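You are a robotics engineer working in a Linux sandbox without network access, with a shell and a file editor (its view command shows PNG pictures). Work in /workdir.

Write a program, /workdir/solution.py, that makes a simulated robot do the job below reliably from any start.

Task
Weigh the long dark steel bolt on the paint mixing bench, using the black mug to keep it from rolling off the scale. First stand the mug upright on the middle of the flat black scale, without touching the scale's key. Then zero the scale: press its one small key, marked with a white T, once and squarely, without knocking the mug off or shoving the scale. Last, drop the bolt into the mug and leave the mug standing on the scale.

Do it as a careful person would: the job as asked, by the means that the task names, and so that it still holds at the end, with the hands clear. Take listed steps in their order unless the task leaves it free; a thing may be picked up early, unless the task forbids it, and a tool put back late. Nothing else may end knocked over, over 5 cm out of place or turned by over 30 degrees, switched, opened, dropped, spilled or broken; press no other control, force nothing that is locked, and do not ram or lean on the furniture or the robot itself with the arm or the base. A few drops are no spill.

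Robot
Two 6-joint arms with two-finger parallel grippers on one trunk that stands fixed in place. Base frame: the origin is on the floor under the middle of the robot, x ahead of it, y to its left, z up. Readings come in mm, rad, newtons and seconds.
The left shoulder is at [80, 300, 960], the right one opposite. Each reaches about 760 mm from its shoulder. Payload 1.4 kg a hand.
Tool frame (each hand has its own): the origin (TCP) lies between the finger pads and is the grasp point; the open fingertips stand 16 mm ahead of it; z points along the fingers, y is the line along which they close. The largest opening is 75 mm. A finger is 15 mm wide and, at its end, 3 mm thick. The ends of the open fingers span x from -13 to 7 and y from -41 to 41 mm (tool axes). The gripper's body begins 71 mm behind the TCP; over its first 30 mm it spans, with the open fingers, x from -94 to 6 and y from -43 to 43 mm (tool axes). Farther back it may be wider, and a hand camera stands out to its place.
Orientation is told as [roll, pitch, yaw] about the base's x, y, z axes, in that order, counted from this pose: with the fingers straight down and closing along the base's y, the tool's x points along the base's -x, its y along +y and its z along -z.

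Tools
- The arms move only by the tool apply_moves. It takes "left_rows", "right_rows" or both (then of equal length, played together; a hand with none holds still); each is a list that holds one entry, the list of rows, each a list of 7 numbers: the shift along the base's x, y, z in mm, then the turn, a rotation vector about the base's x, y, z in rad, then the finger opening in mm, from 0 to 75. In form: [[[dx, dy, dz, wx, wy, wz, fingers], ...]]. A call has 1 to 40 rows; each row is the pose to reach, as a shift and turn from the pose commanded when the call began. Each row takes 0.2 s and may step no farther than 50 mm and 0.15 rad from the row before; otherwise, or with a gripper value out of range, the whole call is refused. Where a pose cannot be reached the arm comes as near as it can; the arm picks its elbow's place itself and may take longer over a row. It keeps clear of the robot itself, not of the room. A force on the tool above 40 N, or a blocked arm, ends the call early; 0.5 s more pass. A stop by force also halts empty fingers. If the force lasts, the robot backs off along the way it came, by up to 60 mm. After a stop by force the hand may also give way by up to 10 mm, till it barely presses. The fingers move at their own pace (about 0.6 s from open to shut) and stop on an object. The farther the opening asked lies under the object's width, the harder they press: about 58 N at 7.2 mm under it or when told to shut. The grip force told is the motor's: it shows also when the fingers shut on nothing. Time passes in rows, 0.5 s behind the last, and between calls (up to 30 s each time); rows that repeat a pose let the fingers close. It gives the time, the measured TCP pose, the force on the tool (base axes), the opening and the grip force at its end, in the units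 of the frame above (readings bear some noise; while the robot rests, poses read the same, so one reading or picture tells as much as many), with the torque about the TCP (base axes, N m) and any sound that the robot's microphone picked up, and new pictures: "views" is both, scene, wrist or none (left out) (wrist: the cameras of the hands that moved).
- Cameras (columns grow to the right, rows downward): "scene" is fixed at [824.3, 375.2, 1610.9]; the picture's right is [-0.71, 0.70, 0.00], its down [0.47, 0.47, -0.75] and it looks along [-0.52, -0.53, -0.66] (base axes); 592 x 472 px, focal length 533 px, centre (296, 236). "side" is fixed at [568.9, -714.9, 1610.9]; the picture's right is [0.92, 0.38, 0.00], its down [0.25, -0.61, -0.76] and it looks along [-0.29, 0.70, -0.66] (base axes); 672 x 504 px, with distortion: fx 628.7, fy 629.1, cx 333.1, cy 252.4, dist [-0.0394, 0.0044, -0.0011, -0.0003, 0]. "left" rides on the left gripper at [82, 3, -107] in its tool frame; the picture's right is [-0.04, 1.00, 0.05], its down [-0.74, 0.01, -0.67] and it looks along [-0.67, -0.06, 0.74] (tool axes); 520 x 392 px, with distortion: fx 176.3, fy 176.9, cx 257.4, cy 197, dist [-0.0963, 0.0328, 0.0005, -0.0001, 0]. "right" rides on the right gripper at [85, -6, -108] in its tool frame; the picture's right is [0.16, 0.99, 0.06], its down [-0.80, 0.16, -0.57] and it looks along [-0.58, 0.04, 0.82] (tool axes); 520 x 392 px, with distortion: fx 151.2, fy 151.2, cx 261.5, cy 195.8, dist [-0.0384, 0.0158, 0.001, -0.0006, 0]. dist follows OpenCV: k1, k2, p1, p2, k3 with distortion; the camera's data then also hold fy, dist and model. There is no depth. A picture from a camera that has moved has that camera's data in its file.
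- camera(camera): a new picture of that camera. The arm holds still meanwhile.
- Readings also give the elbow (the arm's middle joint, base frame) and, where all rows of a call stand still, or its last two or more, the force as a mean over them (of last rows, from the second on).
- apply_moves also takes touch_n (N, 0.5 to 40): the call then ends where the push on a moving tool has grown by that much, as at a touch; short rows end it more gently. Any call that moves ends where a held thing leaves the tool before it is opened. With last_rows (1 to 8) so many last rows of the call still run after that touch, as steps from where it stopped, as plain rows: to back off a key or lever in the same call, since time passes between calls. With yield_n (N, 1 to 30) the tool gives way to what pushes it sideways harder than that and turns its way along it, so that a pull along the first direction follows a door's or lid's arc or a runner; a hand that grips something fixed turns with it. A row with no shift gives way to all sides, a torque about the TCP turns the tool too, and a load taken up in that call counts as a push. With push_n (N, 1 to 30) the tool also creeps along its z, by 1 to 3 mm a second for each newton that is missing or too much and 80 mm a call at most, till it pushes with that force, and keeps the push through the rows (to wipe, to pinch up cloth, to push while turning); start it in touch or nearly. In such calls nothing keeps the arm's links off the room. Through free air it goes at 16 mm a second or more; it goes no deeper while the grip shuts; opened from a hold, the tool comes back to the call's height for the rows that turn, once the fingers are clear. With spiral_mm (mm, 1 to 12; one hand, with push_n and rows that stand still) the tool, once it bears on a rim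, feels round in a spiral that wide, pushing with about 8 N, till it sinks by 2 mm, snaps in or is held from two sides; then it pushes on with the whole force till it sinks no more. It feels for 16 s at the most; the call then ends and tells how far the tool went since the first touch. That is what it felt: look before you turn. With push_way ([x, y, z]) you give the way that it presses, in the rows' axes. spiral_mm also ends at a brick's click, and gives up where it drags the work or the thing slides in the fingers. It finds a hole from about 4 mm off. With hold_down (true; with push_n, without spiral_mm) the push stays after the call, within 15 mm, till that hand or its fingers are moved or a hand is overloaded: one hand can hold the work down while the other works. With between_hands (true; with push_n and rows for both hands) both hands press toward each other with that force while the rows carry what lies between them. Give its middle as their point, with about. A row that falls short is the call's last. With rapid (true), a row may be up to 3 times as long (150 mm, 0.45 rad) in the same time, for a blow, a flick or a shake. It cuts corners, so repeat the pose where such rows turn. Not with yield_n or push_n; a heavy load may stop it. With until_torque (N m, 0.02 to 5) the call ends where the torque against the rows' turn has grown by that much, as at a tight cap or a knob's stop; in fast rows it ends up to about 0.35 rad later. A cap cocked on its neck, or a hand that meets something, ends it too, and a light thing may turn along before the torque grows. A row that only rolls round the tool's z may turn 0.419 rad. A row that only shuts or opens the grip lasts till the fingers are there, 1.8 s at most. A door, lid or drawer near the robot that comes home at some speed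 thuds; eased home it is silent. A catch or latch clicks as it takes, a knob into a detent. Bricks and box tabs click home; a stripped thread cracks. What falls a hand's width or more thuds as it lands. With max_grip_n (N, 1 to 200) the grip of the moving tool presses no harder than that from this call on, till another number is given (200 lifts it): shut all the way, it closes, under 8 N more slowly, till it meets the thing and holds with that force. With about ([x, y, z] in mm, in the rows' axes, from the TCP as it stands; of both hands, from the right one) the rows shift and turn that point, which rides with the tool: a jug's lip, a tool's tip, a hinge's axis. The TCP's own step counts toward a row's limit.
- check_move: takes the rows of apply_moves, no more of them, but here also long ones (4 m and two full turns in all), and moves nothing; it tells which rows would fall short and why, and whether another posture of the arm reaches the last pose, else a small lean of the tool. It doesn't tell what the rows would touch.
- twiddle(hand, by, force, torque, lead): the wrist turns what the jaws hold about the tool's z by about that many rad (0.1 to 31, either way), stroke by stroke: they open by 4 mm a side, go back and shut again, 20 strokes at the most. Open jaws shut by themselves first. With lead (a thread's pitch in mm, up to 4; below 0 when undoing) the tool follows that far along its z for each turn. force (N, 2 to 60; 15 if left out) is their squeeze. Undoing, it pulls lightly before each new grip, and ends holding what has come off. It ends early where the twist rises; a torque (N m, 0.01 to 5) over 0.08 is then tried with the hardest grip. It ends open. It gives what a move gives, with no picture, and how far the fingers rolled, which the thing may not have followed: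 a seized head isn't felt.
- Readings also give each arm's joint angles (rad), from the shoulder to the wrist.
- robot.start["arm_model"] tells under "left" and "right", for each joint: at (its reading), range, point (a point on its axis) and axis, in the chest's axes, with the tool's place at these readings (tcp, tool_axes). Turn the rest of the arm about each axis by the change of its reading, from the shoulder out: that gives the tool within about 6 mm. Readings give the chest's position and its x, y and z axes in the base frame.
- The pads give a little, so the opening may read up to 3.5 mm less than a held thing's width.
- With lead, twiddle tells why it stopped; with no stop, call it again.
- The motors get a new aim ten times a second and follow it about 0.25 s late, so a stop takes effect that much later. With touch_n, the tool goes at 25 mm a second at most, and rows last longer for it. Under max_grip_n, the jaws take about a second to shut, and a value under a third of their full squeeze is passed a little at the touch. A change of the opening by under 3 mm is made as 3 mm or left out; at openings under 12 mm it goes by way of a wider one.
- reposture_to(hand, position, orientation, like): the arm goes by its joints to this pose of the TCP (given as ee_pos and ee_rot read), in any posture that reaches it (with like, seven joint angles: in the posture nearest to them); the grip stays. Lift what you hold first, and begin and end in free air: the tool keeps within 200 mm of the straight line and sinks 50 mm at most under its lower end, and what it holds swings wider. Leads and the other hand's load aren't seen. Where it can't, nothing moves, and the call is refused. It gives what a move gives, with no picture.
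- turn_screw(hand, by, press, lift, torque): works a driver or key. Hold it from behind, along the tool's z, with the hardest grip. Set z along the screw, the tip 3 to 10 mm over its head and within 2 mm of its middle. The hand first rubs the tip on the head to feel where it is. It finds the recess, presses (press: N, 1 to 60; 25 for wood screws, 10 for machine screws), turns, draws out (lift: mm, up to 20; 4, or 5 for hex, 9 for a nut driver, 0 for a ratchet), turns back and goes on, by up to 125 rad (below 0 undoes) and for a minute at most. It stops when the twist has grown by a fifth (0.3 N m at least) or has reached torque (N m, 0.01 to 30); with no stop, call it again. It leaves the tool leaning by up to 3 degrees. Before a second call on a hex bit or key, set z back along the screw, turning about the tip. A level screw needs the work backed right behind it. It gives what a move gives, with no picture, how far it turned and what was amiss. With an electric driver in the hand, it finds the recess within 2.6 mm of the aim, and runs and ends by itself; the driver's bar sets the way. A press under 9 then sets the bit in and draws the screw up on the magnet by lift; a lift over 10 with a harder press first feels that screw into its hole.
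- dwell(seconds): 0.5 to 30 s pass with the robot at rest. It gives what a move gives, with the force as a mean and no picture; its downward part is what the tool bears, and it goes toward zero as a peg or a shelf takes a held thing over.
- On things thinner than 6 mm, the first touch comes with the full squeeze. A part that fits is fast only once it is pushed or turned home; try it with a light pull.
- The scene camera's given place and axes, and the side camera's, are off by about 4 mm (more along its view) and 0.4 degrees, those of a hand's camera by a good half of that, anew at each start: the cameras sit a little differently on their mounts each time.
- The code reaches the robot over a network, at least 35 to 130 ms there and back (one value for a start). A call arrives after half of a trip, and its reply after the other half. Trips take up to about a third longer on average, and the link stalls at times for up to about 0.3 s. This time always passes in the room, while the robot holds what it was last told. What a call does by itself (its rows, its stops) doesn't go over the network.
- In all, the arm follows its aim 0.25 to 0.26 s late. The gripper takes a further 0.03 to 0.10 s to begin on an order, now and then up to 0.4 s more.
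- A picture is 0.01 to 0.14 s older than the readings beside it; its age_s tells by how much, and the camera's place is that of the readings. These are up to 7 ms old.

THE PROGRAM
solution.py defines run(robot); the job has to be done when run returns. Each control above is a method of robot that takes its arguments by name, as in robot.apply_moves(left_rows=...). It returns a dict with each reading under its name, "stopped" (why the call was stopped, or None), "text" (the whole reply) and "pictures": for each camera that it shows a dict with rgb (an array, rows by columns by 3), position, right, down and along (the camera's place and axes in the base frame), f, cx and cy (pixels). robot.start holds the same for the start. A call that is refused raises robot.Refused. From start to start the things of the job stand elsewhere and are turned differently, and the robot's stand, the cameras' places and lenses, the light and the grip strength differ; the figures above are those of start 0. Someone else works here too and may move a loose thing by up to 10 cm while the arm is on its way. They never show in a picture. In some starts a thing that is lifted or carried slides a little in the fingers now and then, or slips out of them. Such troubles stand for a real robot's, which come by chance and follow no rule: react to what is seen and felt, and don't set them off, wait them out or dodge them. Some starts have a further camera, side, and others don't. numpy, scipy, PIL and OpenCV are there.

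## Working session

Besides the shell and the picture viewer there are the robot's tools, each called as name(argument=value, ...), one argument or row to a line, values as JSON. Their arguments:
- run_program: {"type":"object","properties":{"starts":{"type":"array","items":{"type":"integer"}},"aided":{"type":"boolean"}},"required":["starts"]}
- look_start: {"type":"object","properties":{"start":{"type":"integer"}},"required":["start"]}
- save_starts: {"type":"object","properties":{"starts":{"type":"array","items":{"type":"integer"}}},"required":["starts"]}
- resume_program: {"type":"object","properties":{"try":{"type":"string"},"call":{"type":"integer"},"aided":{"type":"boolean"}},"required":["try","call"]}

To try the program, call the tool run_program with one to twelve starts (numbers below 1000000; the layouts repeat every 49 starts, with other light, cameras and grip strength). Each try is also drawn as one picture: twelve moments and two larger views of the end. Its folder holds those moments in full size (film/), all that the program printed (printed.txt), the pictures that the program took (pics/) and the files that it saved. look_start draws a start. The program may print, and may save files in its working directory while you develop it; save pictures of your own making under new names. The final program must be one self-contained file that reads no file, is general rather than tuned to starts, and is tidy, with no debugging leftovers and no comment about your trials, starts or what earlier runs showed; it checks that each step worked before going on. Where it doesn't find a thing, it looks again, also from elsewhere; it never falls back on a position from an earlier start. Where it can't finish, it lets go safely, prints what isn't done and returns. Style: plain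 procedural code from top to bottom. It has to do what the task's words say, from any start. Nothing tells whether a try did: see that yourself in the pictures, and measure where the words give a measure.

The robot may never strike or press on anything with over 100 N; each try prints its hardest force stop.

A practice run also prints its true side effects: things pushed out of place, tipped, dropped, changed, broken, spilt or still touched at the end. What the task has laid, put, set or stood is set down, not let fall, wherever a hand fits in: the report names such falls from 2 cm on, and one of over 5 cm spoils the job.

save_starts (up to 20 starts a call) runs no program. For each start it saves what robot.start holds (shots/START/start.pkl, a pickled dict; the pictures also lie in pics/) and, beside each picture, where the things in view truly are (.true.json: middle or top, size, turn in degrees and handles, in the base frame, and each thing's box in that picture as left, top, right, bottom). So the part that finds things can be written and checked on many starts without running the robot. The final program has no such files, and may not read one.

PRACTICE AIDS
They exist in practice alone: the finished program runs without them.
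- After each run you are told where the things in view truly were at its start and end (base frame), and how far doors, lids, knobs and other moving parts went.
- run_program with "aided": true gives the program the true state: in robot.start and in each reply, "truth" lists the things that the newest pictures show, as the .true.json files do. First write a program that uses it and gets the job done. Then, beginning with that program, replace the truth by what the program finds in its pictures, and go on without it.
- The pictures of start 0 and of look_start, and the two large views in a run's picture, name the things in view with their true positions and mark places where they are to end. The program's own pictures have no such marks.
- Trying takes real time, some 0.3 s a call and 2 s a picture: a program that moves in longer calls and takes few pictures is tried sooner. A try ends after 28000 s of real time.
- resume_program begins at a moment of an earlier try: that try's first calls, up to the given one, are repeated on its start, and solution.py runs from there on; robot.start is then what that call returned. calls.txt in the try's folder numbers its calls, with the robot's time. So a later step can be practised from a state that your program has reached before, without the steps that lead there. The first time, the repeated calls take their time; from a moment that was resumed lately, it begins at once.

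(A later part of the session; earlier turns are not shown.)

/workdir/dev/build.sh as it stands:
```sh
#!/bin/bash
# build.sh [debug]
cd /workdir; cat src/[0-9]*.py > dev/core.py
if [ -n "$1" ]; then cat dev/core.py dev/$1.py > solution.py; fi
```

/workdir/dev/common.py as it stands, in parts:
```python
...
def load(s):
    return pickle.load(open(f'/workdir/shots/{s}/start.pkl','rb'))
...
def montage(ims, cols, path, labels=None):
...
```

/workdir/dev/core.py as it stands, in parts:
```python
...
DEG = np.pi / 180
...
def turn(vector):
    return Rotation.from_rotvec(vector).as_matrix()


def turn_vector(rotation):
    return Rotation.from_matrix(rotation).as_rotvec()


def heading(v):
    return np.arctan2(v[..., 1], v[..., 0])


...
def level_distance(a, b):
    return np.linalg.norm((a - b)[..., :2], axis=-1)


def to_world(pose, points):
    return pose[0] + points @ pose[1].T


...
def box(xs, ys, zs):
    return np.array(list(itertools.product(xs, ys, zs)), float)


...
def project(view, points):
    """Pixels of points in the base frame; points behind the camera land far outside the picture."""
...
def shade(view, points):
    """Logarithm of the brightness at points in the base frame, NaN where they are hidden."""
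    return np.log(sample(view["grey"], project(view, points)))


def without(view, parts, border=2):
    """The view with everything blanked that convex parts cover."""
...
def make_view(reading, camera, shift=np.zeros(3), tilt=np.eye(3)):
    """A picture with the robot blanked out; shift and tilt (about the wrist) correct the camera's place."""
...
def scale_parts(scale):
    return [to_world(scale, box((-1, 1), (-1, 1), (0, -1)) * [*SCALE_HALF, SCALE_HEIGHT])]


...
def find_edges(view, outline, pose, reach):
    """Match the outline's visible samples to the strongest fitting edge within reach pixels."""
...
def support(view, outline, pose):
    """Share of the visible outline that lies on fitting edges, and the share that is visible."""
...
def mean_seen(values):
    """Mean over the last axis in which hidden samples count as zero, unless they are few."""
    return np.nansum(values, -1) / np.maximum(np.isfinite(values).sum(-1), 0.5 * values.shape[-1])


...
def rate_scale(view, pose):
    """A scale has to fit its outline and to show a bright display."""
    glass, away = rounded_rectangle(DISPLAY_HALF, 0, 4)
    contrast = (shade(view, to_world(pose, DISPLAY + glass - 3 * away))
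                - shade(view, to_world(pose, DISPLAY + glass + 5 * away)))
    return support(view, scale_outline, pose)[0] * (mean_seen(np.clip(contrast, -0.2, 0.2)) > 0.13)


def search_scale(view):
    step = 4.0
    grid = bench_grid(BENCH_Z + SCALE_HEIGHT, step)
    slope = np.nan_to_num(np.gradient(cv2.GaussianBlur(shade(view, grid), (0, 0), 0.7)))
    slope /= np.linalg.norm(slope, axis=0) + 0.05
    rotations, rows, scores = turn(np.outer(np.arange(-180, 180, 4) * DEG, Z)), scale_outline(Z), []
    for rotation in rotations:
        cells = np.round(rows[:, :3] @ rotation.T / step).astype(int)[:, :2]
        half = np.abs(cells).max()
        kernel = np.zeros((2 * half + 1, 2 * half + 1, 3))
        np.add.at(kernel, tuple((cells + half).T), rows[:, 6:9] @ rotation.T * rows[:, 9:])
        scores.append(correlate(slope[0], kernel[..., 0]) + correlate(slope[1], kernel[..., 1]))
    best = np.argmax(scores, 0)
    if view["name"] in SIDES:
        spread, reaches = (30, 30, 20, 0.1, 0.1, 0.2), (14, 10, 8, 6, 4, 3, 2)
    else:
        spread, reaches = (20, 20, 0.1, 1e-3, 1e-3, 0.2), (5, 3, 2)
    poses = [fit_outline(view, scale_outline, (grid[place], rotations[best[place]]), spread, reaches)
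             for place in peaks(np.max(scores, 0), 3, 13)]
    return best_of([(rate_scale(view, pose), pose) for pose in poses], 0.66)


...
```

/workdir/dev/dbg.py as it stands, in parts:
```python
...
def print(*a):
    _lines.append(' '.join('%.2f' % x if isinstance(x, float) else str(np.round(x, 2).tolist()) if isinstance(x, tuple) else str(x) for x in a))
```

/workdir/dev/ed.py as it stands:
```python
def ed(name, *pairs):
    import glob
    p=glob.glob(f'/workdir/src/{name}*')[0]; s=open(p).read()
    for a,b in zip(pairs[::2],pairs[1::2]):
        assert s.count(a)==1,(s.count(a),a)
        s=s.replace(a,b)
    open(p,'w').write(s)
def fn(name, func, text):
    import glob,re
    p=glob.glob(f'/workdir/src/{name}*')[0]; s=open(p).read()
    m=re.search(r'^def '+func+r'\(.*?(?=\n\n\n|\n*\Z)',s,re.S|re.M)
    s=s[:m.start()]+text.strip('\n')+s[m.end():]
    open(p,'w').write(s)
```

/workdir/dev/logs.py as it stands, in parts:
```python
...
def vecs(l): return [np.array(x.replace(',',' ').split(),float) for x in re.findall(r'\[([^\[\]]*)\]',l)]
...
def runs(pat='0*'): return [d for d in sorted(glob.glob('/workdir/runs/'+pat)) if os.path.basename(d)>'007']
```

run_program(
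  starts=[132,133,136,1006,2027,3041],
)

```text
start 132: the program ran to its end; ended at 202 s after 132 calls; force stops 0; side effects: none; picture: runs/016_start132/film.png
truly, at the start (base frame, mm): mug middle [550.0, -196.0, 936.0], turned 43.0 degrees; kitchen scale pan top [567.0, -23.0, 906.0], turned -84.0 degrees; kitchen scale tare button middle [469.0, -88.0, 908.0], slid to -0.0 (shut 0.0, open 2.0); twelve mm long bolt middle [478.0, 167.0, 897.0], turned -177.0 degrees; engine enamel tin middle [409.0, 510.0, 937.0], turned -98.0 degrees; spray gun cup middle [414.0, 365.0, 946.0], turned -97.0 degrees; engine enamel tin middle [384.0, 654.0, 937.0], turned -76.0 degrees; mixing bench right drawer middle [558.0, -409.0, 749.0], slid to 0.0 (shut 0.0, open 336.0); spray gun cup middle [553.0, 378.0, 946.0], turned -98.0 degrees; stirring stick middle [512.0, -591.0, 892.0], turned -72.0 degrees; kitchen scale middle [549.0, -25.0, 897.0], turned -84.0 degrees; underseal tin middle [373.0, 805.0, 937.0], turned -98.0 degrees
truly, at the end (base frame, mm): mug middle [578.0, -7.0, 954.0], turned 48.0 degrees; kitchen scale tare button middle [469.0, -88.0, 908.0], slid to -0.0 (shut 0.0, open 2.0); twelve mm long bolt middle [575.0, -22.0, 944.0], turned -128.0 degrees; engine enamel tin middle [409.0, 510.0, 937.0], turned -98.0 degrees; spray gun cup middle [414.0, 365.0, 946.0], turned -97.0 degrees; stirring stick middle [512.0, -591.0, 892.0], turned -72.0 degrees; spray gun cup middle [553.0, 378.0, 946.0], turned -98.0 degrees; mixing bench right drawer middle [558.0, -409.0, 749.0], slid to 0.0 (shut 0.0, open 336.0)
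truly, parts that move: kitchen scale tare button slides from 0 (shut) to 2 (open) mm: -0 at the start, -0 to 2 on the way, -0 at the end; mixing bench right drawer slides from 0 (shut) to 336 (open) mm: 0 at the start, 0 to 0 on the way, 0 at the end; mixing bench middle drawer slides from 0 (shut) to 336 (open) mm: 0 at the start, 0 to 0 on the way, 0 at the end; gun washer air valve turns from 0 (shut) to 90 (open) degrees: -0 at the start, -0 to -0 on the way, -0 at the end; gun washer start button slides from 0 (shut) to 4 (open) mm: -0 at the start, -0 to -0 on the way, -0 at the end; gun washer lid turns from 0 (shut) to 88 (open) degrees: -0 at the start, -0 to -0 on the way, -0 at the end
Done: the bolt is in the mug on the zeroed scale.

start 133: the program ran to its end; ended at 193 s after 132 calls; force stops 0; side effects: none; picture: runs/016_start133/film.png
truly, at the start (base frame, mm): mug middle [528.0, -346.0, 927.0], turned 46.0 degrees; kitchen scale pan top [488.0, -149.0, 898.0], turned -95.0 degrees; kitchen scale tare button middle [379.0, -196.0, 899.0], slid to -0.0 (shut 0.0, open 2.0); twelve mm long bolt middle [400.0, 33.0, 888.0], turned -19.0 degrees; spray gun cup middle [406.0, 259.0, 937.0], turned -107.0 degrees; engine enamel tin middle [428.0, 402.0, 929.0], turned -108.0 degrees; stirring stick middle [416.0, -560.0, 884.0], turned -89.0 degrees; spray gun cup middle [546.0, 247.0, 937.0], turned -108.0 degrees; engine enamel tin middle [429.0, 549.0, 929.0], turned -87.0 degrees; mixing cup middle [597.0, -464.0, 935.0], turned -73.0 degrees; mixing bench middle drawer middle [525.0, 222.0, 740.0], slid to 0.0 (shut 0.0, open 336.0); mixing bench right drawer middle [473.0, -399.0, 740.0], slid to 0.0 (shut 0.0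, open 336.0); gun washer start button middle [659.0, 411.0, 950.0], slid to -0.0 (shut 0.0, open 4.0); kitchen scale middle [470.0, -148.0, 889.0], turned -95.0 degrees; underseal tin middle [446.0, 699.0, 929.0], turned -109.0 degrees
truly, at the end (base frame, mm): mug middle [488.0, -132.0, 945.0], turned 72.0 degrees; kitchen scale pan top [488.0, -149.0, 898.0], turned -95.0 degrees; kitchen scale tare button middle [379.0, -196.0, 899.0], slid to -0.0 (shut 0.0, open 2.0); twelve mm long bolt middle [484.0, -161.0, 937.0], turned -133.0 degrees; engine enamel tin middle [428.0, 402.0, 929.0], turned -108.0 degrees; engine enamel tin middle [429.0, 549.0, 929.0], turned -87.0 degrees; stirring stick middle [416.0, -560.0, 884.0], turned -89.0 degrees; spray gun cup middle [406.0, 259.0, 937.0], turned -107.0 degrees; underseal tin middle [446.0, 699.0, 929.0], turned -109.0 degrees; mixing cup middle [597.0, -464.0, 935.0], turned -73.0 degrees; mixing bench right drawer middle [473.0, -399.0, 740.0], slid to 0.0 (shut 0.0, open 336.0); spray gun cup middle [546.0, 247.0, 937.0], turned -108.0 degrees; kitchen scale middle [470.0, -148.0, 889.0], turned -95.0 degrees; gun washer start button middle [659.0, 411.0, 950.0], slid to -0.0 (shut 0.0, open 4.0); gun washer air valve middle [646.0, 591.0, 940.0], turned to -0.0 degrees (shut 0.0, open 90.0); mixing cup middle [624.0, -703.0, 935.0], turned -95.0 degrees
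truly, parts that move: kitchen scale tare button slides from 0 (shut) to 2 (open) mm: -0 at the start, -0 to 2 on the way, -0 at the end; mixing bench middle drawer slides from 0 (shut) to 336 (open) mm: 0 at the start, 0 to 0 on the way, 0 at the end; mixing bench right drawer slides from 0 (shut) to 336 (open) mm: 0 at the start, 0 to 0 on the way, 0 at the end; gun washer start button slides from 0 (shut) to 4 (open) mm: -0 at the start, -0 to -0 on the way, -0 at the end; gun washer air valve turns from 0 (shut) to 90 (open) degrees: -0 at the start, -0 to -0 on the way, -0 at the end
Done: the bolt is in the mug on the zeroed scale.

start 136: the program ran to its end; ended at 247 s after 167 calls; force stops 0; side effects: none; picture: runs/016_start136/film.png
truly, at the start (base frame, mm): mug middle [532.0, -214.0, 929.0], turned -119.0 degrees; kitchen scale pan top [517.0, 66.0, 900.0], turned -91.0 degrees; kitchen scale tare button middle [412.0, 13.0, 901.0], slid to -0.0 (shut 0.0, open 2.0); twelve mm long bolt middle [466.0, 217.0, 890.0], turned -90.0 degrees; spray gun cup middle [410.0, 469.0, 939.0], turned -103.0 degrees; stirring stick middle [402.0, -492.0, 886.0], turned -79.0 degrees; spray gun cup middle [549.0, 466.0, 939.0], turned -104.0 degrees; kitchen scale middle [499.0, 66.0, 891.0], turned -91.0 degrees; mixing bench middle drawer middle [479.0, 307.0, 742.0], slid to 0.0 (shut 0.0, open 336.0); engine enamel tin middle [422.0, 614.0, 931.0], turned -105.0 degrees; gun washer start button middle [601.0, 505.0, 952.0], slid to -0.0 (shut 0.0, open 4.0); mixing bench right drawer middle [469.0, -316.0, 742.0], slid to 0.0 (shut 0.0, open 336.0)
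truly, at the end (base frame, mm): mug middle [522.0, 50.0, 947.0], turned -74.0 degrees; kitchen scale tare button middle [412.0, 13.0, 901.0], slid to -0.0 (shut 0.0, open 2.0); twelve mm long bolt middle [517.0, 67.0, 914.0], turned -19.0 degrees; spray gun cup middle [410.0, 469.0, 939.0], turned -103.0 degrees; stirring stick middle [402.0, -492.0, 886.0], turned -79.0 degrees; engine enamel tin middle [422.0, 614.0, 931.0], turned -105.0 degrees; spray gun cup middle [549.0, 466.0, 939.0], turned -104.0 degrees; engine enamel tin middle [413.0, 760.0, 931.0], turned -83.0 degrees; gun washer start button middle [601.0, 505.0, 952.0], slid to -0.0 (shut 0.0, open 4.0); mixing bench right drawer middle [469.0, -316.0, 742.0], slid to 0.0 (shut 0.0, open 336.0); mixing bench middle drawer middle [479.0, 307.0, 742.0], slid to 0.0 (shut 0.0, open 336.0); gun washer air valve middle [576.0, 683.0, 942.0], turned to -0.0 degrees (shut 0.0, open 90.0)
truly, parts that move: kitchen scale tare button slides from 0 (shut) to 2 (open) mm: -0 at the start, -0 to 2 on the way, -0 at the end; mixing bench middle drawer slides from 0 (shut) to 336 (open) mm: 0 at the start, 0 to 0 on the way, 0 at the end; gun washer start button slides from 0 (shut) to 4 (open) mm: -0 at the start, -0 to -0 on the way, -0 at the end; mixing bench right drawer slides from 0 (shut) to 336 (open) mm: 0 at the start, 0 to 0 on the way, 0 at the end; gun washer air valve turns from 0 (shut) to 90 (open) degrees: -0 at the start, -0 to -0 on the way, -0 at the end; gun washer lid turns from 0 (shut) to 88 (open) degrees: -0 at the start, -0 to -0 on the way, -0 at the end
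Done: the bolt is in the mug on the zeroed scale.

start 1006: the program ran to its end; ended at 202 s after 145 calls; force stops 0; side effects: none; picture: runs/016_start1006/film.png
truly, at the start (base frame, mm): mug middle [604.0, -111.0, 936.0], turned -101.0 degrees; kitchen scale pan top [536.0, 57.0, 906.0], turned -84.0 degrees; kitchen scale tare button middle [438.0, -8.0, 907.0], slid to -0.0 (shut 0.0, open 2.0); twelve mm long bolt middle [397.0, 225.0, 897.0], turned -48.0 degrees; spray gun cup middle [380.0, 444.0, 946.0], turned -96.0 degrees; stirring stick middle [526.0, -406.0, 892.0], turned -72.0 degrees; mixing bench middle drawer middle [507.0, 396.0, 749.0], slid to 0.0 (shut 0.0, open 336.0); kitchen scale middle [518.0, 55.0, 897.0], turned -84.0 degrees; spray gun cup middle [520.0, 458.0, 946.0], turned -97.0 degrees; mixing bench right drawer middle [572.0, -224.0, 749.0], slid to 0.0 (shut 0.0, open 336.0); engine enamel tin middle [375.0, 589.0, 937.0], turned -98.0 degrees; mixing cup middle [666.0, -253.0, 943.0], turned -118.0 degrees
truly, at the end (base frame, mm): mug middle [545.0, 43.0, 954.0], turned -68.0 degrees; kitchen scale pan top [536.0, 57.0, 906.0], turned -84.0 degrees; kitchen scale tare button middle [438.0, -8.0, 907.0], slid to -0.0 (shut 0.0, open 2.0); twelve mm long bolt middle [539.0, 58.0, 921.0], turned -122.0 degrees; spray gun cup middle [380.0, 444.0, 946.0], turned -96.0 degrees; engine enamel tin middle [375.0, 589.0, 937.0], turned -98.0 degrees; spray gun cup middle [520.0, 458.0, 946.0], turned -97.0 degrees; stirring stick middle [526.0, -406.0, 892.0], turned -72.0 degrees; engine enamel tin middle [349.0, 733.0, 937.0], turned -76.0 degrees; gun washer start button middle [604.0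, 607.0, 958.0], slid to -0.0 (shut 0.0, open 4.0)
truly, parts that move: kitchen scale tare button slides from 0 (shut) to 2 (open) mm: -0 at the start, -0 to 2 on the way, -0 at the end; mixing bench middle drawer slides from 0 (shut) to 336 (open) mm: 0 at the start, 0 to 0 on the way, 0 at the end; mixing bench right drawer slides from 0 (shut) to 336 (open) mm: 0 at the start, 0 to 0 on the way, 0 at the end; gun washer start button slides from 0 (shut) to 4 (open) mm: -0 at the start, -0 to -0 on the way, -0 at the end
Done: the bolt is in the mug on the zeroed scale.

start 2027: the program ran to its end; ended at 202 s after 140 calls; force stops 0; side effects: none; picture: runs/016_start2027/film.png
truly, at the start (base frame, mm): mug middle [473.0, -264.0, 927.0], turned -108.0 degrees; kitchen scale pan top [487.0, -77.0, 898.0], turned -92.0 degrees; kitchen scale tare button middle [381.0, -128.0, 899.0], slid to -0.0 (shut 0.0, open 2.0); twelve mm long bolt middle [395.0, 83.0, 888.0], turned -17.0 degrees; spray gun cup middle [412.0, 342.0, 937.0], turned -87.0 degrees; engine enamel tin middle [404.0, 473.0, 929.0], turned -106.0 degrees; spray gun cup middle [528.0, 322.0, 937.0], turned -106.0 degrees; stirring stick middle [405.0, -581.0, 884.0], turned -80.0 degrees; mixing bench middle drawer middle [467.0, 266.0, 740.0], slid to 40.1 (shut 0.0, open 336.0); engine enamel tin middle [399.0, 619.0, 929.0], turned -84.0 degrees; gun washer start button middle [633.0, 460.0, 950.0], slid to -0.0 (shut 0.0, open 4.0); mixing bench right drawer middle [482.0, -358.0, 740.0], slid to 0.0 (shut 0.0, open 336.0); mixing cup middle [649.0, -455.0, 935.0], turned -130.0 degrees; kitchen scale middle [469.0, -76.0, 889.0], turned -92.0 degrees
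truly, at the end (base frame, mm): mug middle [479.0, -92.0, 945.0], turned -90.0 degrees; kitchen scale tare button middle [381.0, -128.0, 899.0], slid to -0.0 (shut 0.0, open 2.0); twelve mm long bolt middle [488.0, -79.0, 936.0], turned -151.0 degrees; engine enamel tin middle [404.0, 473.0, 929.0], turned -106.0 degrees; spray gun cup middle [412.0, 342.0, 937.0], turned -87.0 degrees; engine enamel tin middle [399.0, 619.0, 929.0], turned -84.0 degrees; stirring stick middle [405.0, -581.0, 884.0], turned -80.0 degrees; spray gun cup middle [528.0, 322.0, 937.0], turned -106.0 degrees; underseal tin middle [409.0, 770.0, 929.0], turned -106.0 degrees; gun washer start button middle [633.0, 460.0, 950.0], slid to -0.0 (shut 0.0, open 4.0); gun washer air valve middle [612.0, 638.0, 940.0], turned to -0.0 degrees (shut 0.0, open 90.0); mixing bench right drawer middle [482.0, -358.0, 740.0], slid to 0.0 (shut 0.0, open 336.0); mixing cup middle [649.0, -455.0, 935.0], turned -130.0 degrees; mixing bench middle drawer middle [467.0, 266.0, 740.0], slid to 40.1 (shut 0.0, open 336.0)
truly, parts that move: kitchen scale tare button slides from 0 (shut) to 2 (open) mm: -0 at the start, -0 to 2 on the way, -0 at the end; mixing bench middle drawer slides from 0 (shut) to 336 (open) mm: 40.1 at the start, 40.1 to 40.1 on the way, 40.1 at the end; gun washer start button slides from 0 (shut) to 4 (open) mm: -0 at the start, -0 to -0 on the way, -0 at the end; mixing bench right drawer slides from 0 (shut) to 336 (open) mm: 0 at the start, 0 to 0 on the way, 0 at the end; gun washer air valve turns from 0 (shut) to 90 (open) degrees: -0 at the start, -0 to -0 on the way, -0 at the end
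Done: the bolt is in the mug on the zeroed scale.

start 3041: the program ran to its end; ended at 180 s after 124 calls; force stops 0; side effects: none; picture: runs/016_start3041/film.png
truly, at the start (base frame, mm): mug middle [531.0, -269.0, 933.0], turned 60.0 degrees; kitchen scale pan top [562.0, -93.0, 903.0], turned -87.0 degrees; kitchen scale tare button middle [461.0, -153.0, 904.0], slid to -0.0 (shut 0.0, open 2.0); twelve mm long bolt middle [496.0, 166.0, 894.0], turned 97.0 degrees; spray gun cup middle [447.0, 273.0, 943.0], turned -126.0 degrees; engine enamel tin middle [466.0, 431.0, 934.0], turned -129.0 degrees; indicator lens middle [463.0, -321.0, 720.0], turned 125.0 degrees; mixing bench right drawer middle [535.0, -357.0, 746.0], slid to 46.7 (shut 0.0, open 336.0); mixing bench middle drawer middle [548.0, 268.0, 746.0], slid to 0.0 (shut 0.0, open 336.0); indicator lens middle [551.0, -261.0, 720.0], turned -90.0 degrees; engine enamel tin middle [409.0, 592.0, 934.0], turned -79.0 degrees; kitchen scale middle [544.0, -94.0, 894.0], turned -87.0 degrees; spray gun cup middle [623.0, 312.0, 943.0], turned -63.0 degrees; stirring stick middle [536.0, -555.0, 889.0], turned -26.0 degrees; gun washer start button middle [656.0, 474.0, 955.0], slid to -0.0 (shut 0.0, open 4.0)
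truly, at the end (base frame, mm): mug middle [564.0, -74.0, 951.0], turned 64.0 degrees; kitchen scale tare button middle [461.0, -153.0, 904.0], slid to -0.0 (shut 0.0, open 2.0); twelve mm long bolt middle [557.0, -91.0, 918.0], turned 12.0 degrees; engine enamel tin middle [409.0, 592.0, 934.0], turned -79.0 degrees; engine enamel tin middle [466.0, 431.0, 934.0], turned -129.0 degrees; spray gun cup middle [447.0, 273.0, 943.0], turned -126.0 degrees; underseal tin middle [405.0, 743.0, 934.0], turned -101.0 degrees; stirring stick middle [536.0, -555.0, 889.0], turned -26.0 degrees; gun washer start button middle [656.0, 474.0, 955.0], slid to -0.0 (shut 0.0, open 4.0); spray gun cup middle [623.0, 312.0, 943.0], turned -63.0 degrees; indicator lens middle [463.0, -321.0, 720.0], turned 125.0 degrees; gun washer air valve middle [619.0, 650.0, 945.0], turned to -0.0 degrees (shut 0.0, open 90.0); mixing bench right drawer middle [535.0, -357.0, 746.0], slid to 46.7 (shut 0.0, open 336.0)
truly, parts that move: kitchen scale tare button slides from 0 (shut) to 2 (open) mm: -0 at the start, -0 to 2 on the way, -0 at the end; mixing bench right drawer slides from 0 (shut) to 336 (open) mm: 46.7 at the start, 46.7 to 46.7 on the way, 46.7 at the end; mixing bench middle drawer slides from 0 (shut) to 336 (open) mm: 0 at the start, 0 to 0 on the way, 0 at the end; gun washer start button slides from 0 (shut) to 4 (open) mm: -0 at the start, -0 to -0 on the way, -0 at the end; gun washer air valve turns from 0 (shut) to 90 (open) degrees: -0 at the start, -0 to -0 on the way, -0 at the end
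Done: the bolt is in the mug on the zeroed scale.
```

```bash
cd /workdir/runs/016_start136 && ls . pics | head -120 | tr '\n' ' '; echo; head -c 1500 calls.txt; echo ...; sed -n 85,125p calls.txt | cut -c1-160; cat printed.txt
```

```text
.: calls.txt film film.png pics printed.txt solution.py  pics: 000_left.json 000_left.png 000_right.json 000_right.png 000_scene.json 000_scene.png 000_side.json 000_side.png 007_scene.json 007_scene.png 008_scene.json 008_scene.png 009_side.json 009_side.png 012_left.json 012_left.png 015_scene.json 015_scene.png 018_right.json 018_right.png 021_scene.json 021_scene.png 022_scene.json 022_scene.png 025_right.json 025_right.png 027_right.json 027_right.png 030_right.json 030_right.png 042_right.json 042_right.png 047_right.json 047_right.png 048_scene.json 048_scene.png 050_right.json 050_right.png 051_scene.json 051_scene.png 052_side.json 052_side.png 054_right.json 054_right.png 055_scene.json 055_scene.png 056_side.json 056_side.png 057_right.json 057_right.png 068_right.json 068_right.png 074_left.json 074_left.png 076_left.json 076_left.png 089_left.json 089_left.png 095_scene.json 095_scene.png 096_side.json 096_side.png 097_scene.json 097_scene.png 098_side.json 098_side.png 101_left.json 101_left.png 104_left.json 104_left.png 106_left.json 106_left.png 110_left.json 110_left.png 112_left.json 112_left.png 132_left.json 132_left.png 134_left.json 134_left.png 138_scene.json 138_scene.png 139_side.json 139_side.png 142_left.json 142_left.png 146_left.json 146_left.png 148_left.json 148_left.png 165_left.json 165_left.png 167_left.json 167_left.png 187_left.json 187_left.png 190_left.json 190_left.png 195_right.json 195_right.png 
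1 1.8 s apply_moves
2 5.4 s apply_moves
3 7.2 s apply_moves
4 10.8 s apply_moves
5 10.8 s camera
6 11.3 s camera
7 11.7 s camera
8 17.3 s apply_moves
9 17.4 s camera
10 23.1 s apply_moves
11 23.2 s camera
12 29.7 s apply_moves
13 29.7 s camera
14 36.5 s apply_moves
15 36.6 s camera
16 36.7 s camera
17 41.9 s apply_moves
18 42.0 s camera
19 44.4 s apply_moves
20 44.5 s camera
21 45.9 s apply_moves
22 46.9 s apply_moves
23 46.9 s camera
24 48.2 s apply_moves
25 49.0 s apply_moves
26 49.8 s apply_moves
27 50.6 s apply_moves
28 51.4 s apply_moves
29 52.1 s apply_moves
30 52.9 s apply_moves
31 53.7 s apply_moves
32 54.5 s apply_moves
33 54.6 s camera
34 56.0 s apply_moves
35 57.4 s apply_moves
36 58.4 s apply_moves
37 58.5 s camera
38 58.6 s camera
39 61.7 s apply_moves
40 61.7 s camera
41 61.9 s camera
42 62.4 s camera
43 65.5 s apply_moves
44 65.6 s camera
45 65.8 s camera
46 66.2 s camera
47 66.4 s camera
48 67.5 s apply_moves
49 68.3 s apply_moves
50 69.1 s apply_moves
51 69.9 s apply_moves
52 70.7 s apply_moves
53 72.1 s apply_moves
54 73.5 s apply_moves
55 74.7 s apply_moves
56 76.8 s apply_moves
57 76.9 s camera
58 83.8 s apply_moves
59 91.0 s apply_moves
60 93.0 s apply_moves
61 93.1 s camera
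62 94.6 s apply_moves
63 94.7 s camera
64 96.0 s apply_moves
65 96.8 s apply_moves
66 97.6 s apply_moves
67 98.4 s apply_moves
68 99.2 s apply_moves
69 100.0 s apply_moves
70 100.8 s apply_moves
71 102.0 s apply_moves
72 103.2 s apply_moves
73 106.8 s dwell
74 106.8 s camera
75 108.9 ...
85 125.3 s apply_moves
86 125.4 s camera
87 128.9 s apply_moves
88 129.0 s camera
89 131.2 s apply_moves
90 133.4 s apply_moves
91 133.5 s camera
92 135.0 s apply_moves
93 135.1 s camera
94 136.6 s apply_moves
95 137.4 s apply_moves
96 138.2 s apply_moves
97 139.0 s apply_moves
98 139.8 s apply_moves
99 140.6 s apply_moves
100 141.9 s apply_moves
101 142.7 s apply_moves
102 144.1 s apply_moves
103 145.5 s apply_moves
104 146.3 s apply_moves
105 148.6 s apply_moves
106 149.8 s apply_moves
107 154.0 s apply_moves
108 157.4 s apply_moves
109 158.3 s apply_moves
110 158.4 s camera
111 162.0 s dwell
112 162.1 s camera
113 167.3 s apply_moves
114 168.7 s apply_moves
115 168.8 s camera
116 168.9 s camera
117 174.6 s apply_moves
118 175.6 s apply_moves
119 175.7 s camera
120 179.2 s apply_moves
121 181.4 s apply_moves
122 181.5 s camera
123 182.9 s apply_moves
124 183.0 s camera
125 184.4 s apply_moves
Done: the bolt is in the mug on the zeroed scale.
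```

View /workdir/runs/016_start136/film.png

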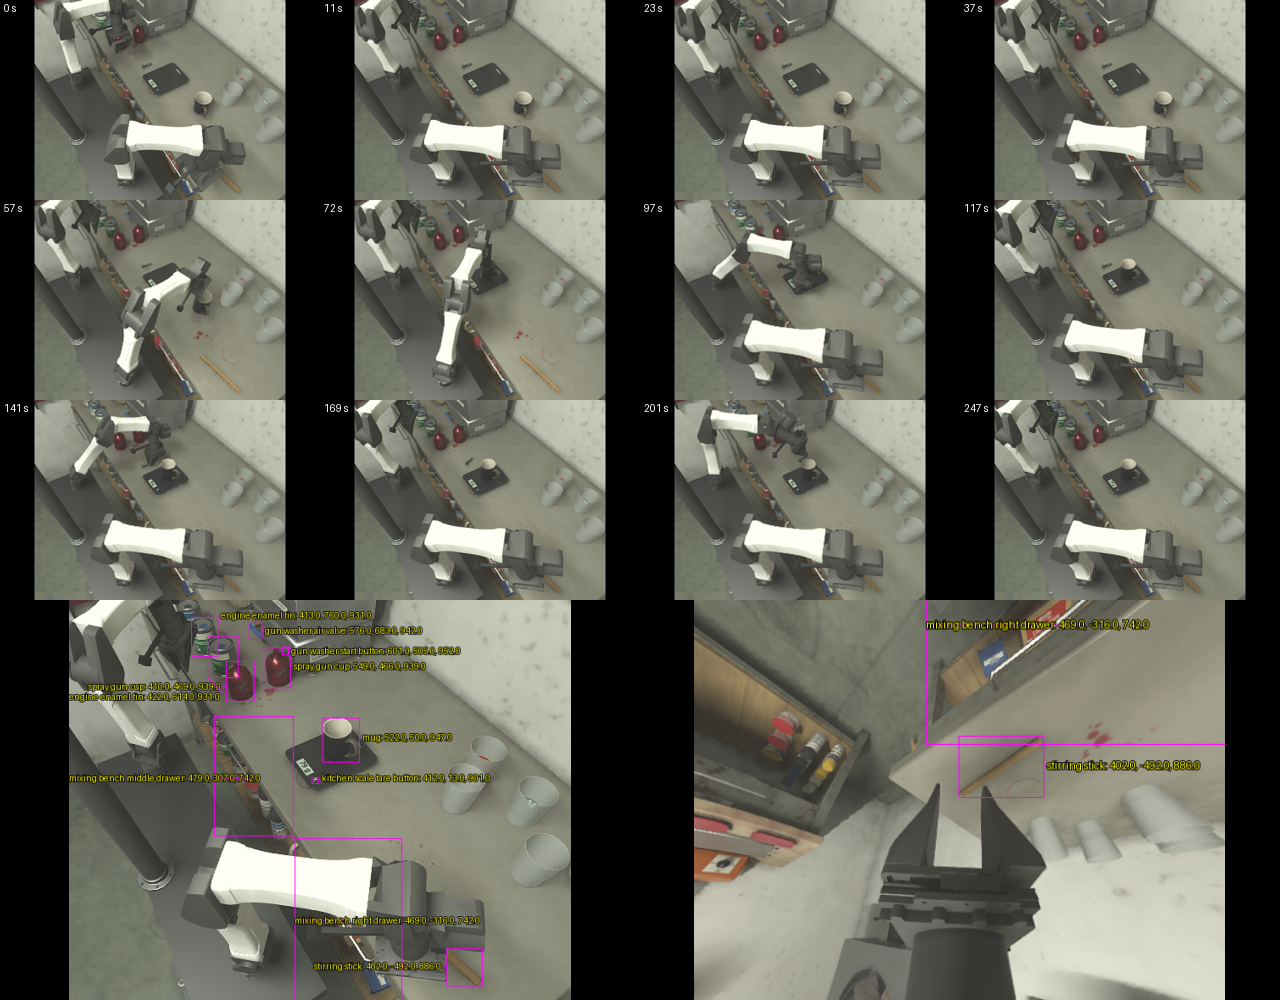

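```bash
cd /workdir/dev && cat ../runs/016_start136/pics/195_right.json | head -c 600; cat > disp.py <<'E'
from logs import *
import sys
rows=[]
for d in [d for p in sys.argv[1:] for d in runs(p)]:
    calls=[l.split()[3] for l in open(d+'/calls.txt') if len(l.split())>3]
    pics=[p for p in sorted(glob.glob(d+'/pics/*.png')) if '/000_' not in p]
    idx=np.cumsum([k=='camera' for k in calls])-1
    dw=[i for i,k in enumerate(calls) if k=='dwell']
    print(os.path.basename(d),'dwells',dw,'calls',len(calls))
    if not dw: continue
    ims=[]
    for p in (pics[idx[dw[0]]-1],pics[idx[dw[0]+1]],pics[idx[dw[-1]+1]],pics[-1]):
        j=json.load(open(p[:-4]+'.json')); j=j.get('camera',j) if isinstance(j.get('camera'),dict) else j
        rgb=cv2.imread(p)[...,::-1].astype(np.float32)
        v={'name':p.split('_')[-1][:-4],'rgb':rgb,'grey':cv2.GaussianBlur(rgb.mean(2),(0,0),.6)+12,'eye':np.array(j['position'],float),
           'axes':np.array([j['right'],j['down'],j['along']],float).T,'focal':np.array([j['f'],j.get('fy',j['f'])]),'centre':np.array([j['cx'],j['cy']])-.5,'dist':j.get('dist',[0]*5)}
        ims.append(v)
    s=c.search_scale(ims[2]) or c.search_scale(ims[3]) or c.search_scale(ims[1])
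    out=[]
    for k,v in enumerate(ims):
        if s is None: out.append(cv2.resize(v['rgb'],(200,130))); continue
        xs,ys,z=(np.linspace(-45,-129,130),np.linspace(62,-68,200),0) if k<3 else (np.linspace(110,-60,130),np.linspace(130,-130,200),50)
        P=c.to_world(s,c.box(xs,ys,(z,)).reshape(130,200,3))
        out.append(cv2.remap(v['rgb'],c.project(v,P).astype(np.float32),None,cv2.INTER_CUBIC))
    rows.append((np.clip(np.hstack(out),0,255).astype(np.uint8),d.split('start')[1]))
montage([r[0] for r in rows],2,'/workdir/view/a.png',[r[1] for r in rows])
E
python disp.py '016*'
```

```text
{"position": [341.5, -95.0, 1116.1], "right": [-0.6335, 0.7738, 0.0038], "down": [0.2587, 0.2072, 0.9435], "along": [0.7293, 0.5987, -0.3313], "f": 167.1, "cx": 249.4, "cy": 199.3, "fy": 167.0, "dist": [-0.077, 0.0238, 0.0006, -0.0002, 0], "model": "radial", "age_s": 0.081}016_start1006 dwells [75, 137] calls 145
016_start132 dwells [71, 126] calls 132
016_start133 dwells [68, 126] calls 132
016_start136 dwells [72, 110, 160] calls 167
016_start2027 dwells [71, 133] calls 140
016_start3041 dwells [68, 118] calls 124
```

View /workdir/view/a.png

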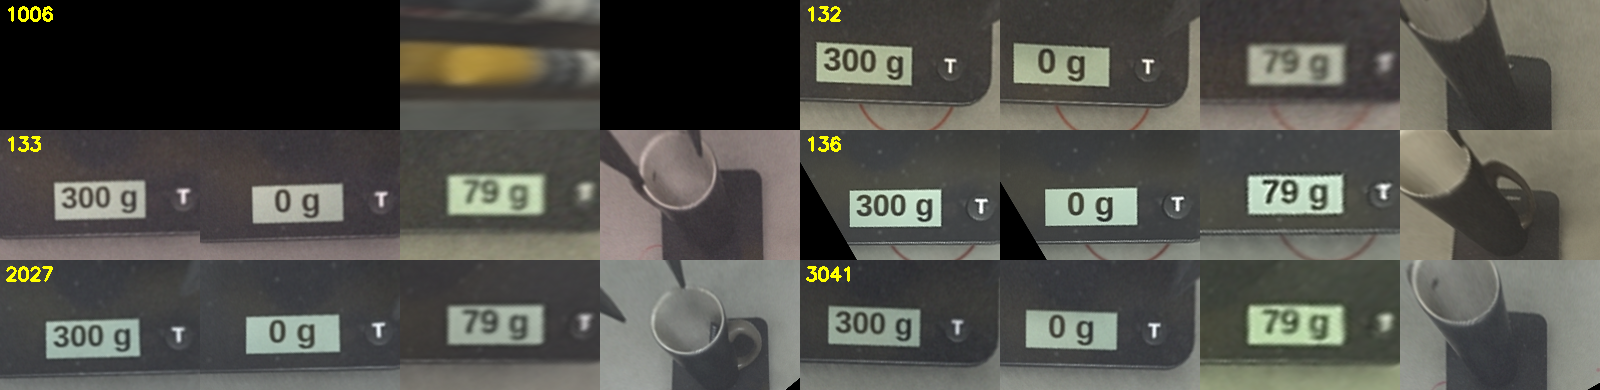

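```bash
cd /workdir/dev && python - <<'E'
from logs import *
d='/workdir/runs/016_start1006'
calls=[l.split()[3] for l in open(d+'/calls.txt') if len(l.split())>3]
pics=[p for p in sorted(glob.glob(d+'/pics/*.png')) if '/000_' not in p]
idx=np.cumsum([k=='camera' for k in calls])-1
p=pics[idx[138]]; print(p, pics[-3:])
j=json.load(open(p[:-4]+'.json'))
rgb=cv2.imread(p)[...,::-1].astype(np.float32)
v={'name':p.split('_')[-1][:-4],'rgb':rgb,'grey':cv2.GaussianBlur(rgb.mean(2),(0,0),.6)+12,'eye':np.array(j['position'],float),
   'axes':np.array([j['right'],j['down'],j['along']],float).T,'focal':np.array([j['f'],j.get('fy',j['f'])]),'centre':np.array([j['cx'],j['cy']])-.5,'dist':j.get('dist',[0]*5)}
s=c.search_scale(v); print(s[0],c.turn_vector(s[1])/c.DEG,c.rate_scale(v,s), s[1][:,2])
im=cv2.resize(rgb,None,fx=2,fy=2).astype(np.uint8)
e,_=c.find_edges(v,c.scale_outline,s,3)
for q,f in zip(c.project(v,c.to_world(s,e['points'])),e['found']&(abs(e['miss'])<1.5)):
    cv2.circle(im,tuple(np.round(q*2).astype(int)),2,(0,255,0) if f else (255,0,255),-1)
cv2.imwrite('/workdir/view/a.png',im[...,::-1])
E
```

```text
/workdir/runs/016_start1006/pics/163_left.png ['/workdir/runs/016_start1006/pics/160_left.png', '/workdir/runs/016_start1006/pics/163_left.png', '/workdir/runs/016_start1006/pics/168_right.png']
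[ 292.42 -478.95  883.22] [   0.59   -8.07 -171.39] 0.8519021739130436 [-0.01  0.09  1.  ]
```

View /workdir/view/a.png

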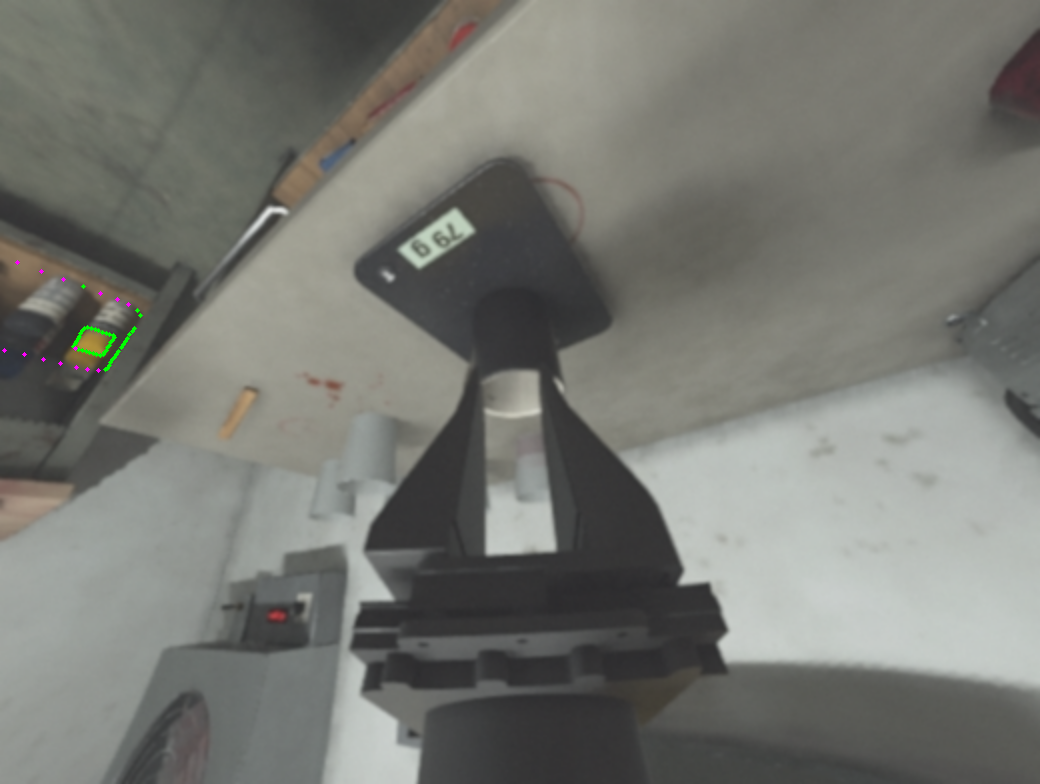

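```bash
cd /workdir/dev && nproc && cat > t_scale.py <<'E'
from logs import *
import sys, multiprocessing as mp
cv2.setNumThreads(1)
def one(d):
    L=pickle.load(open(d+'/log.pkl','rb')); cur={}; out=[]
    tr=open(d+'/trace.txt').read().split('\n')
    l=[l for l in tr if l.startswith('SCALE NEW')][0]; scale=(vecs(l)[0],c.turn(float(l.split()[-1])*c.DEG*c.Z))
    cal={l.split()[1]:(vecs(l)[0],c.turn(np.radians(vecs(l)[1]))) for l in tr if l.startswith('CAL')}
    for i,(n,kw,o) in enumerate(L):
        cur={**cur,**o}
        if n!='camera': continue
        k=kw['camera']; v=c.make_view(cur,k,*(cal.get(k,()) if i>16 else ()))
        for hide in (0,1):
            w=c.without(v,c.scale_parts(scale),10) if hide else v
            s=c.search_scale(w)
            if s is None: continue
            pan=c.shade(w,c.to_world(s,c.box(range(-60,91,15),range(-70,71,14),(0,))))
            glass=c.shade(w,c.to_world(s,c.DISPLAY+c.box((-9,9),range(-26,27,4),(0,))))
            q=np.nanpercentile(pan,[15,50,85]) if np.isfinite(pan).any() else np.zeros(3)
            out.append((os.path.basename(d),i,k,hide,c.level_distance(s[0],scale[0]),c.heading(s[1][:,0])/c.DEG,c.rate_scale(w,s),c.support(w,c.scale_outline,s)[1],q[2]-q[0],np.nanmedian(glass)-q[2],np.isfinite(pan).mean()))
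    return out
if __name__=='__main__':
    with mp.Pool(os.cpu_count()) as p: R=sum(p.map(one,[d for a in sys.argv[1:] for d in runs(a)],1),[])
    pickle.dump(R,open('/tmp/sc.pkl','wb'))
    T=np.array([r[4:] for r in R if r[4]<70]); print(len(T),'true'); print(np.percentile(T,[0,1,5,50,95,99,100],axis=0))
    for r in R:
        if r[4]>=70: print(*r[:4],np.array(r[4:]))
E
time OMP_NUM_THREADS=1 OPENBLAS_NUM_THREADS=1 timeout 560 python t_scale.py '009*' '010*' '014*' '015*' 2>&1 | tail -60
```

```text
2
846 true
[[  0.01 -10.15   0.67   0.36   0.     0.2    0.  ]
 [  0.02  -7.57   0.7    0.59   0.02   0.44   0.31]
 [  0.03  -6.4    0.73   0.72   0.03   0.65   0.71]
 [  1.64  -0.02   0.84   0.98   0.18   0.88   1.  ]
 [ 18.02   6.34   0.93   1.     0.46   0.99   1.  ]
 [ 23.73   7.08   0.96   1.     0.82   1.02   1.  ]
 [ 45.85  10.93   1.     1.     0.87   5.3    1.  ]]
010_start11 40 scene 1 [437.22  -0.07   0.73   0.61   0.19   0.06   0.05]
010_start14 94 left 0 [354.79 -88.27   0.7    0.9    0.3    0.36   1.  ]
010_start14 94 left 1 [354.79 -88.27   0.7    0.9    0.3    0.36   1.  ]
010_start15 93 left 0 [469.79 141.9    0.72   0.62   0.02   0.68   0.05]
010_start15 93 left 1 [469.79 141.9    0.72   0.62   0.02   0.68   0.05]
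010_start22 102 left 1 [394.59 -89.75   0.84   0.41   0.13   0.18   0.5 ]
014_start25 79 left 1 [223.33   1.24   0.68   0.6    0.51   0.58   0.31]
014_start33 39 right 0 [175.25 175.08   0.7    0.68   0.13   0.44   0.18]
015_start25 94 left 1 [204.26  30.75   0.7    0.69   0.08   0.96   0.38]
015_start32 82 left 1 [ 145.94 -158.09    0.79    0.49    0.14    0.8     0.12]
real	8m30.311s
user	16m37.527s
sys	0m8.661s
```

```bash
cd /workdir/dev && python - <<'E'
from common import *
R=pickle.load(open('/tmp/sc.pkl','rb'))
for name,f in (('cal',lambda r:r[1]<16 and r[2] in('left','right')),('fixed early',lambda r:r[1]<18 and r[2] in('scene','side')),('fixed late',lambda r:r[1]>=18 and r[2] in('scene','side')),('hand late',lambda r:r[1]>=18 and r[2] in('left','right'))):
    T=np.array([r[4:] for r in R if r[4]<70 and f(r) and not r[3]]); print(name,len(T)); print(np.percentile(T,[0,5,25,50],axis=0))
E
```

```text
cal 64
[[  2.03 -10.15   0.85   0.81   0.07   0.77   0.69]
 [  3.56  -7.08   0.85   0.86   0.09   0.82   0.79]
 [  7.45  -3.16   0.86   0.88   0.12   0.85   0.86]
 [ 13.1    0.28   0.87   0.9    0.14   0.86   0.91]]
fixed early 182
[[ 0.01 -7.31  0.73  0.95  0.02  0.44  0.99]
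 [ 0.02 -6.41  0.76  1.    0.02  0.86  1.  ]
 [ 0.04 -2.1   0.83  1.    0.03  0.9   1.  ]
 [ 0.06  0.49  0.87  1.    0.04  0.94  1.  ]]
fixed late 192
[[ 0.01 -7.52  0.67  0.43  0.02  0.2   0.08]
 [ 0.03 -6.07  0.72  0.82  0.04  0.52  0.83]
 [ 0.1  -1.99  0.8   0.99  0.12  0.85  1.  ]
 [ 0.26  0.62  0.84  1.    0.23  0.9   1.  ]]
hand late 399
[[ 0.1  -9.19  0.68  0.36  0.    0.47  0.  ]
 [ 0.62 -6.61  0.72  0.67  0.09  0.66  0.55]
 [ 1.49 -3.6   0.78  0.85  0.17  0.79  0.92]
 [ 3.15 -0.51  0.82  0.93  0.22  0.86  0.99]]
```

```bash
cd /workdir/dev && python - <<'E'
from ed import *
ed('35', '''    """A scale has to fit its outline and to show a bright display."""
''', '''    """A scale has to be mostly in view, to fit its outline and to show a bright display."""
    fit, visible = support(view, scale_outline, pose)
''', "    return support(view, scale_outline, pose)[0] * (mean_seen(np.clip(contrast, -0.2, 0.2)) > 0.13)",
"    return fit * (visible > 0.72 and mean_seen(np.clip(contrast, -0.2, 0.2)) > 0.13)",
'''def search_scale(view):
''','''def search_scale(view):
    """The pose of a scale whose display is on the robot's side."""
''', "np.arange(-180, 180, 4) * DEG", "np.arange(-60, 61, 4) * DEG")
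E
./build.sh; time OMP_NUM_THREADS=1 OPENBLAS_NUM_THREADS=1 timeout 570 python t_scale.py '009*' '010*' '014*' '015*' 2>&1 | tail -60
```

```text
814 true
[[  0.01 -10.15   0.67   0.72   0.02   0.2    0.31]
 [  0.02  -7.6    0.7    0.74   0.02   0.44   0.45]
 [  0.03  -6.36   0.73   0.79   0.03   0.64   0.75]
 [  1.49   0.26   0.85   0.99   0.18   0.88   1.  ]
 [ 18.01   6.31   0.93   1.     0.47   0.99   1.  ]
 [ 23.47   7.15   0.95   1.     0.82   1.02   1.  ]
 [ 45.85  10.93   0.98   1.     0.87   1.03   1.  ]]
real	4m48.480s
user	9m23.468s
sys	0m3.713s
```

```bash
cd /workdir && dev/build.sh dbg
```

```text
(no output)
```

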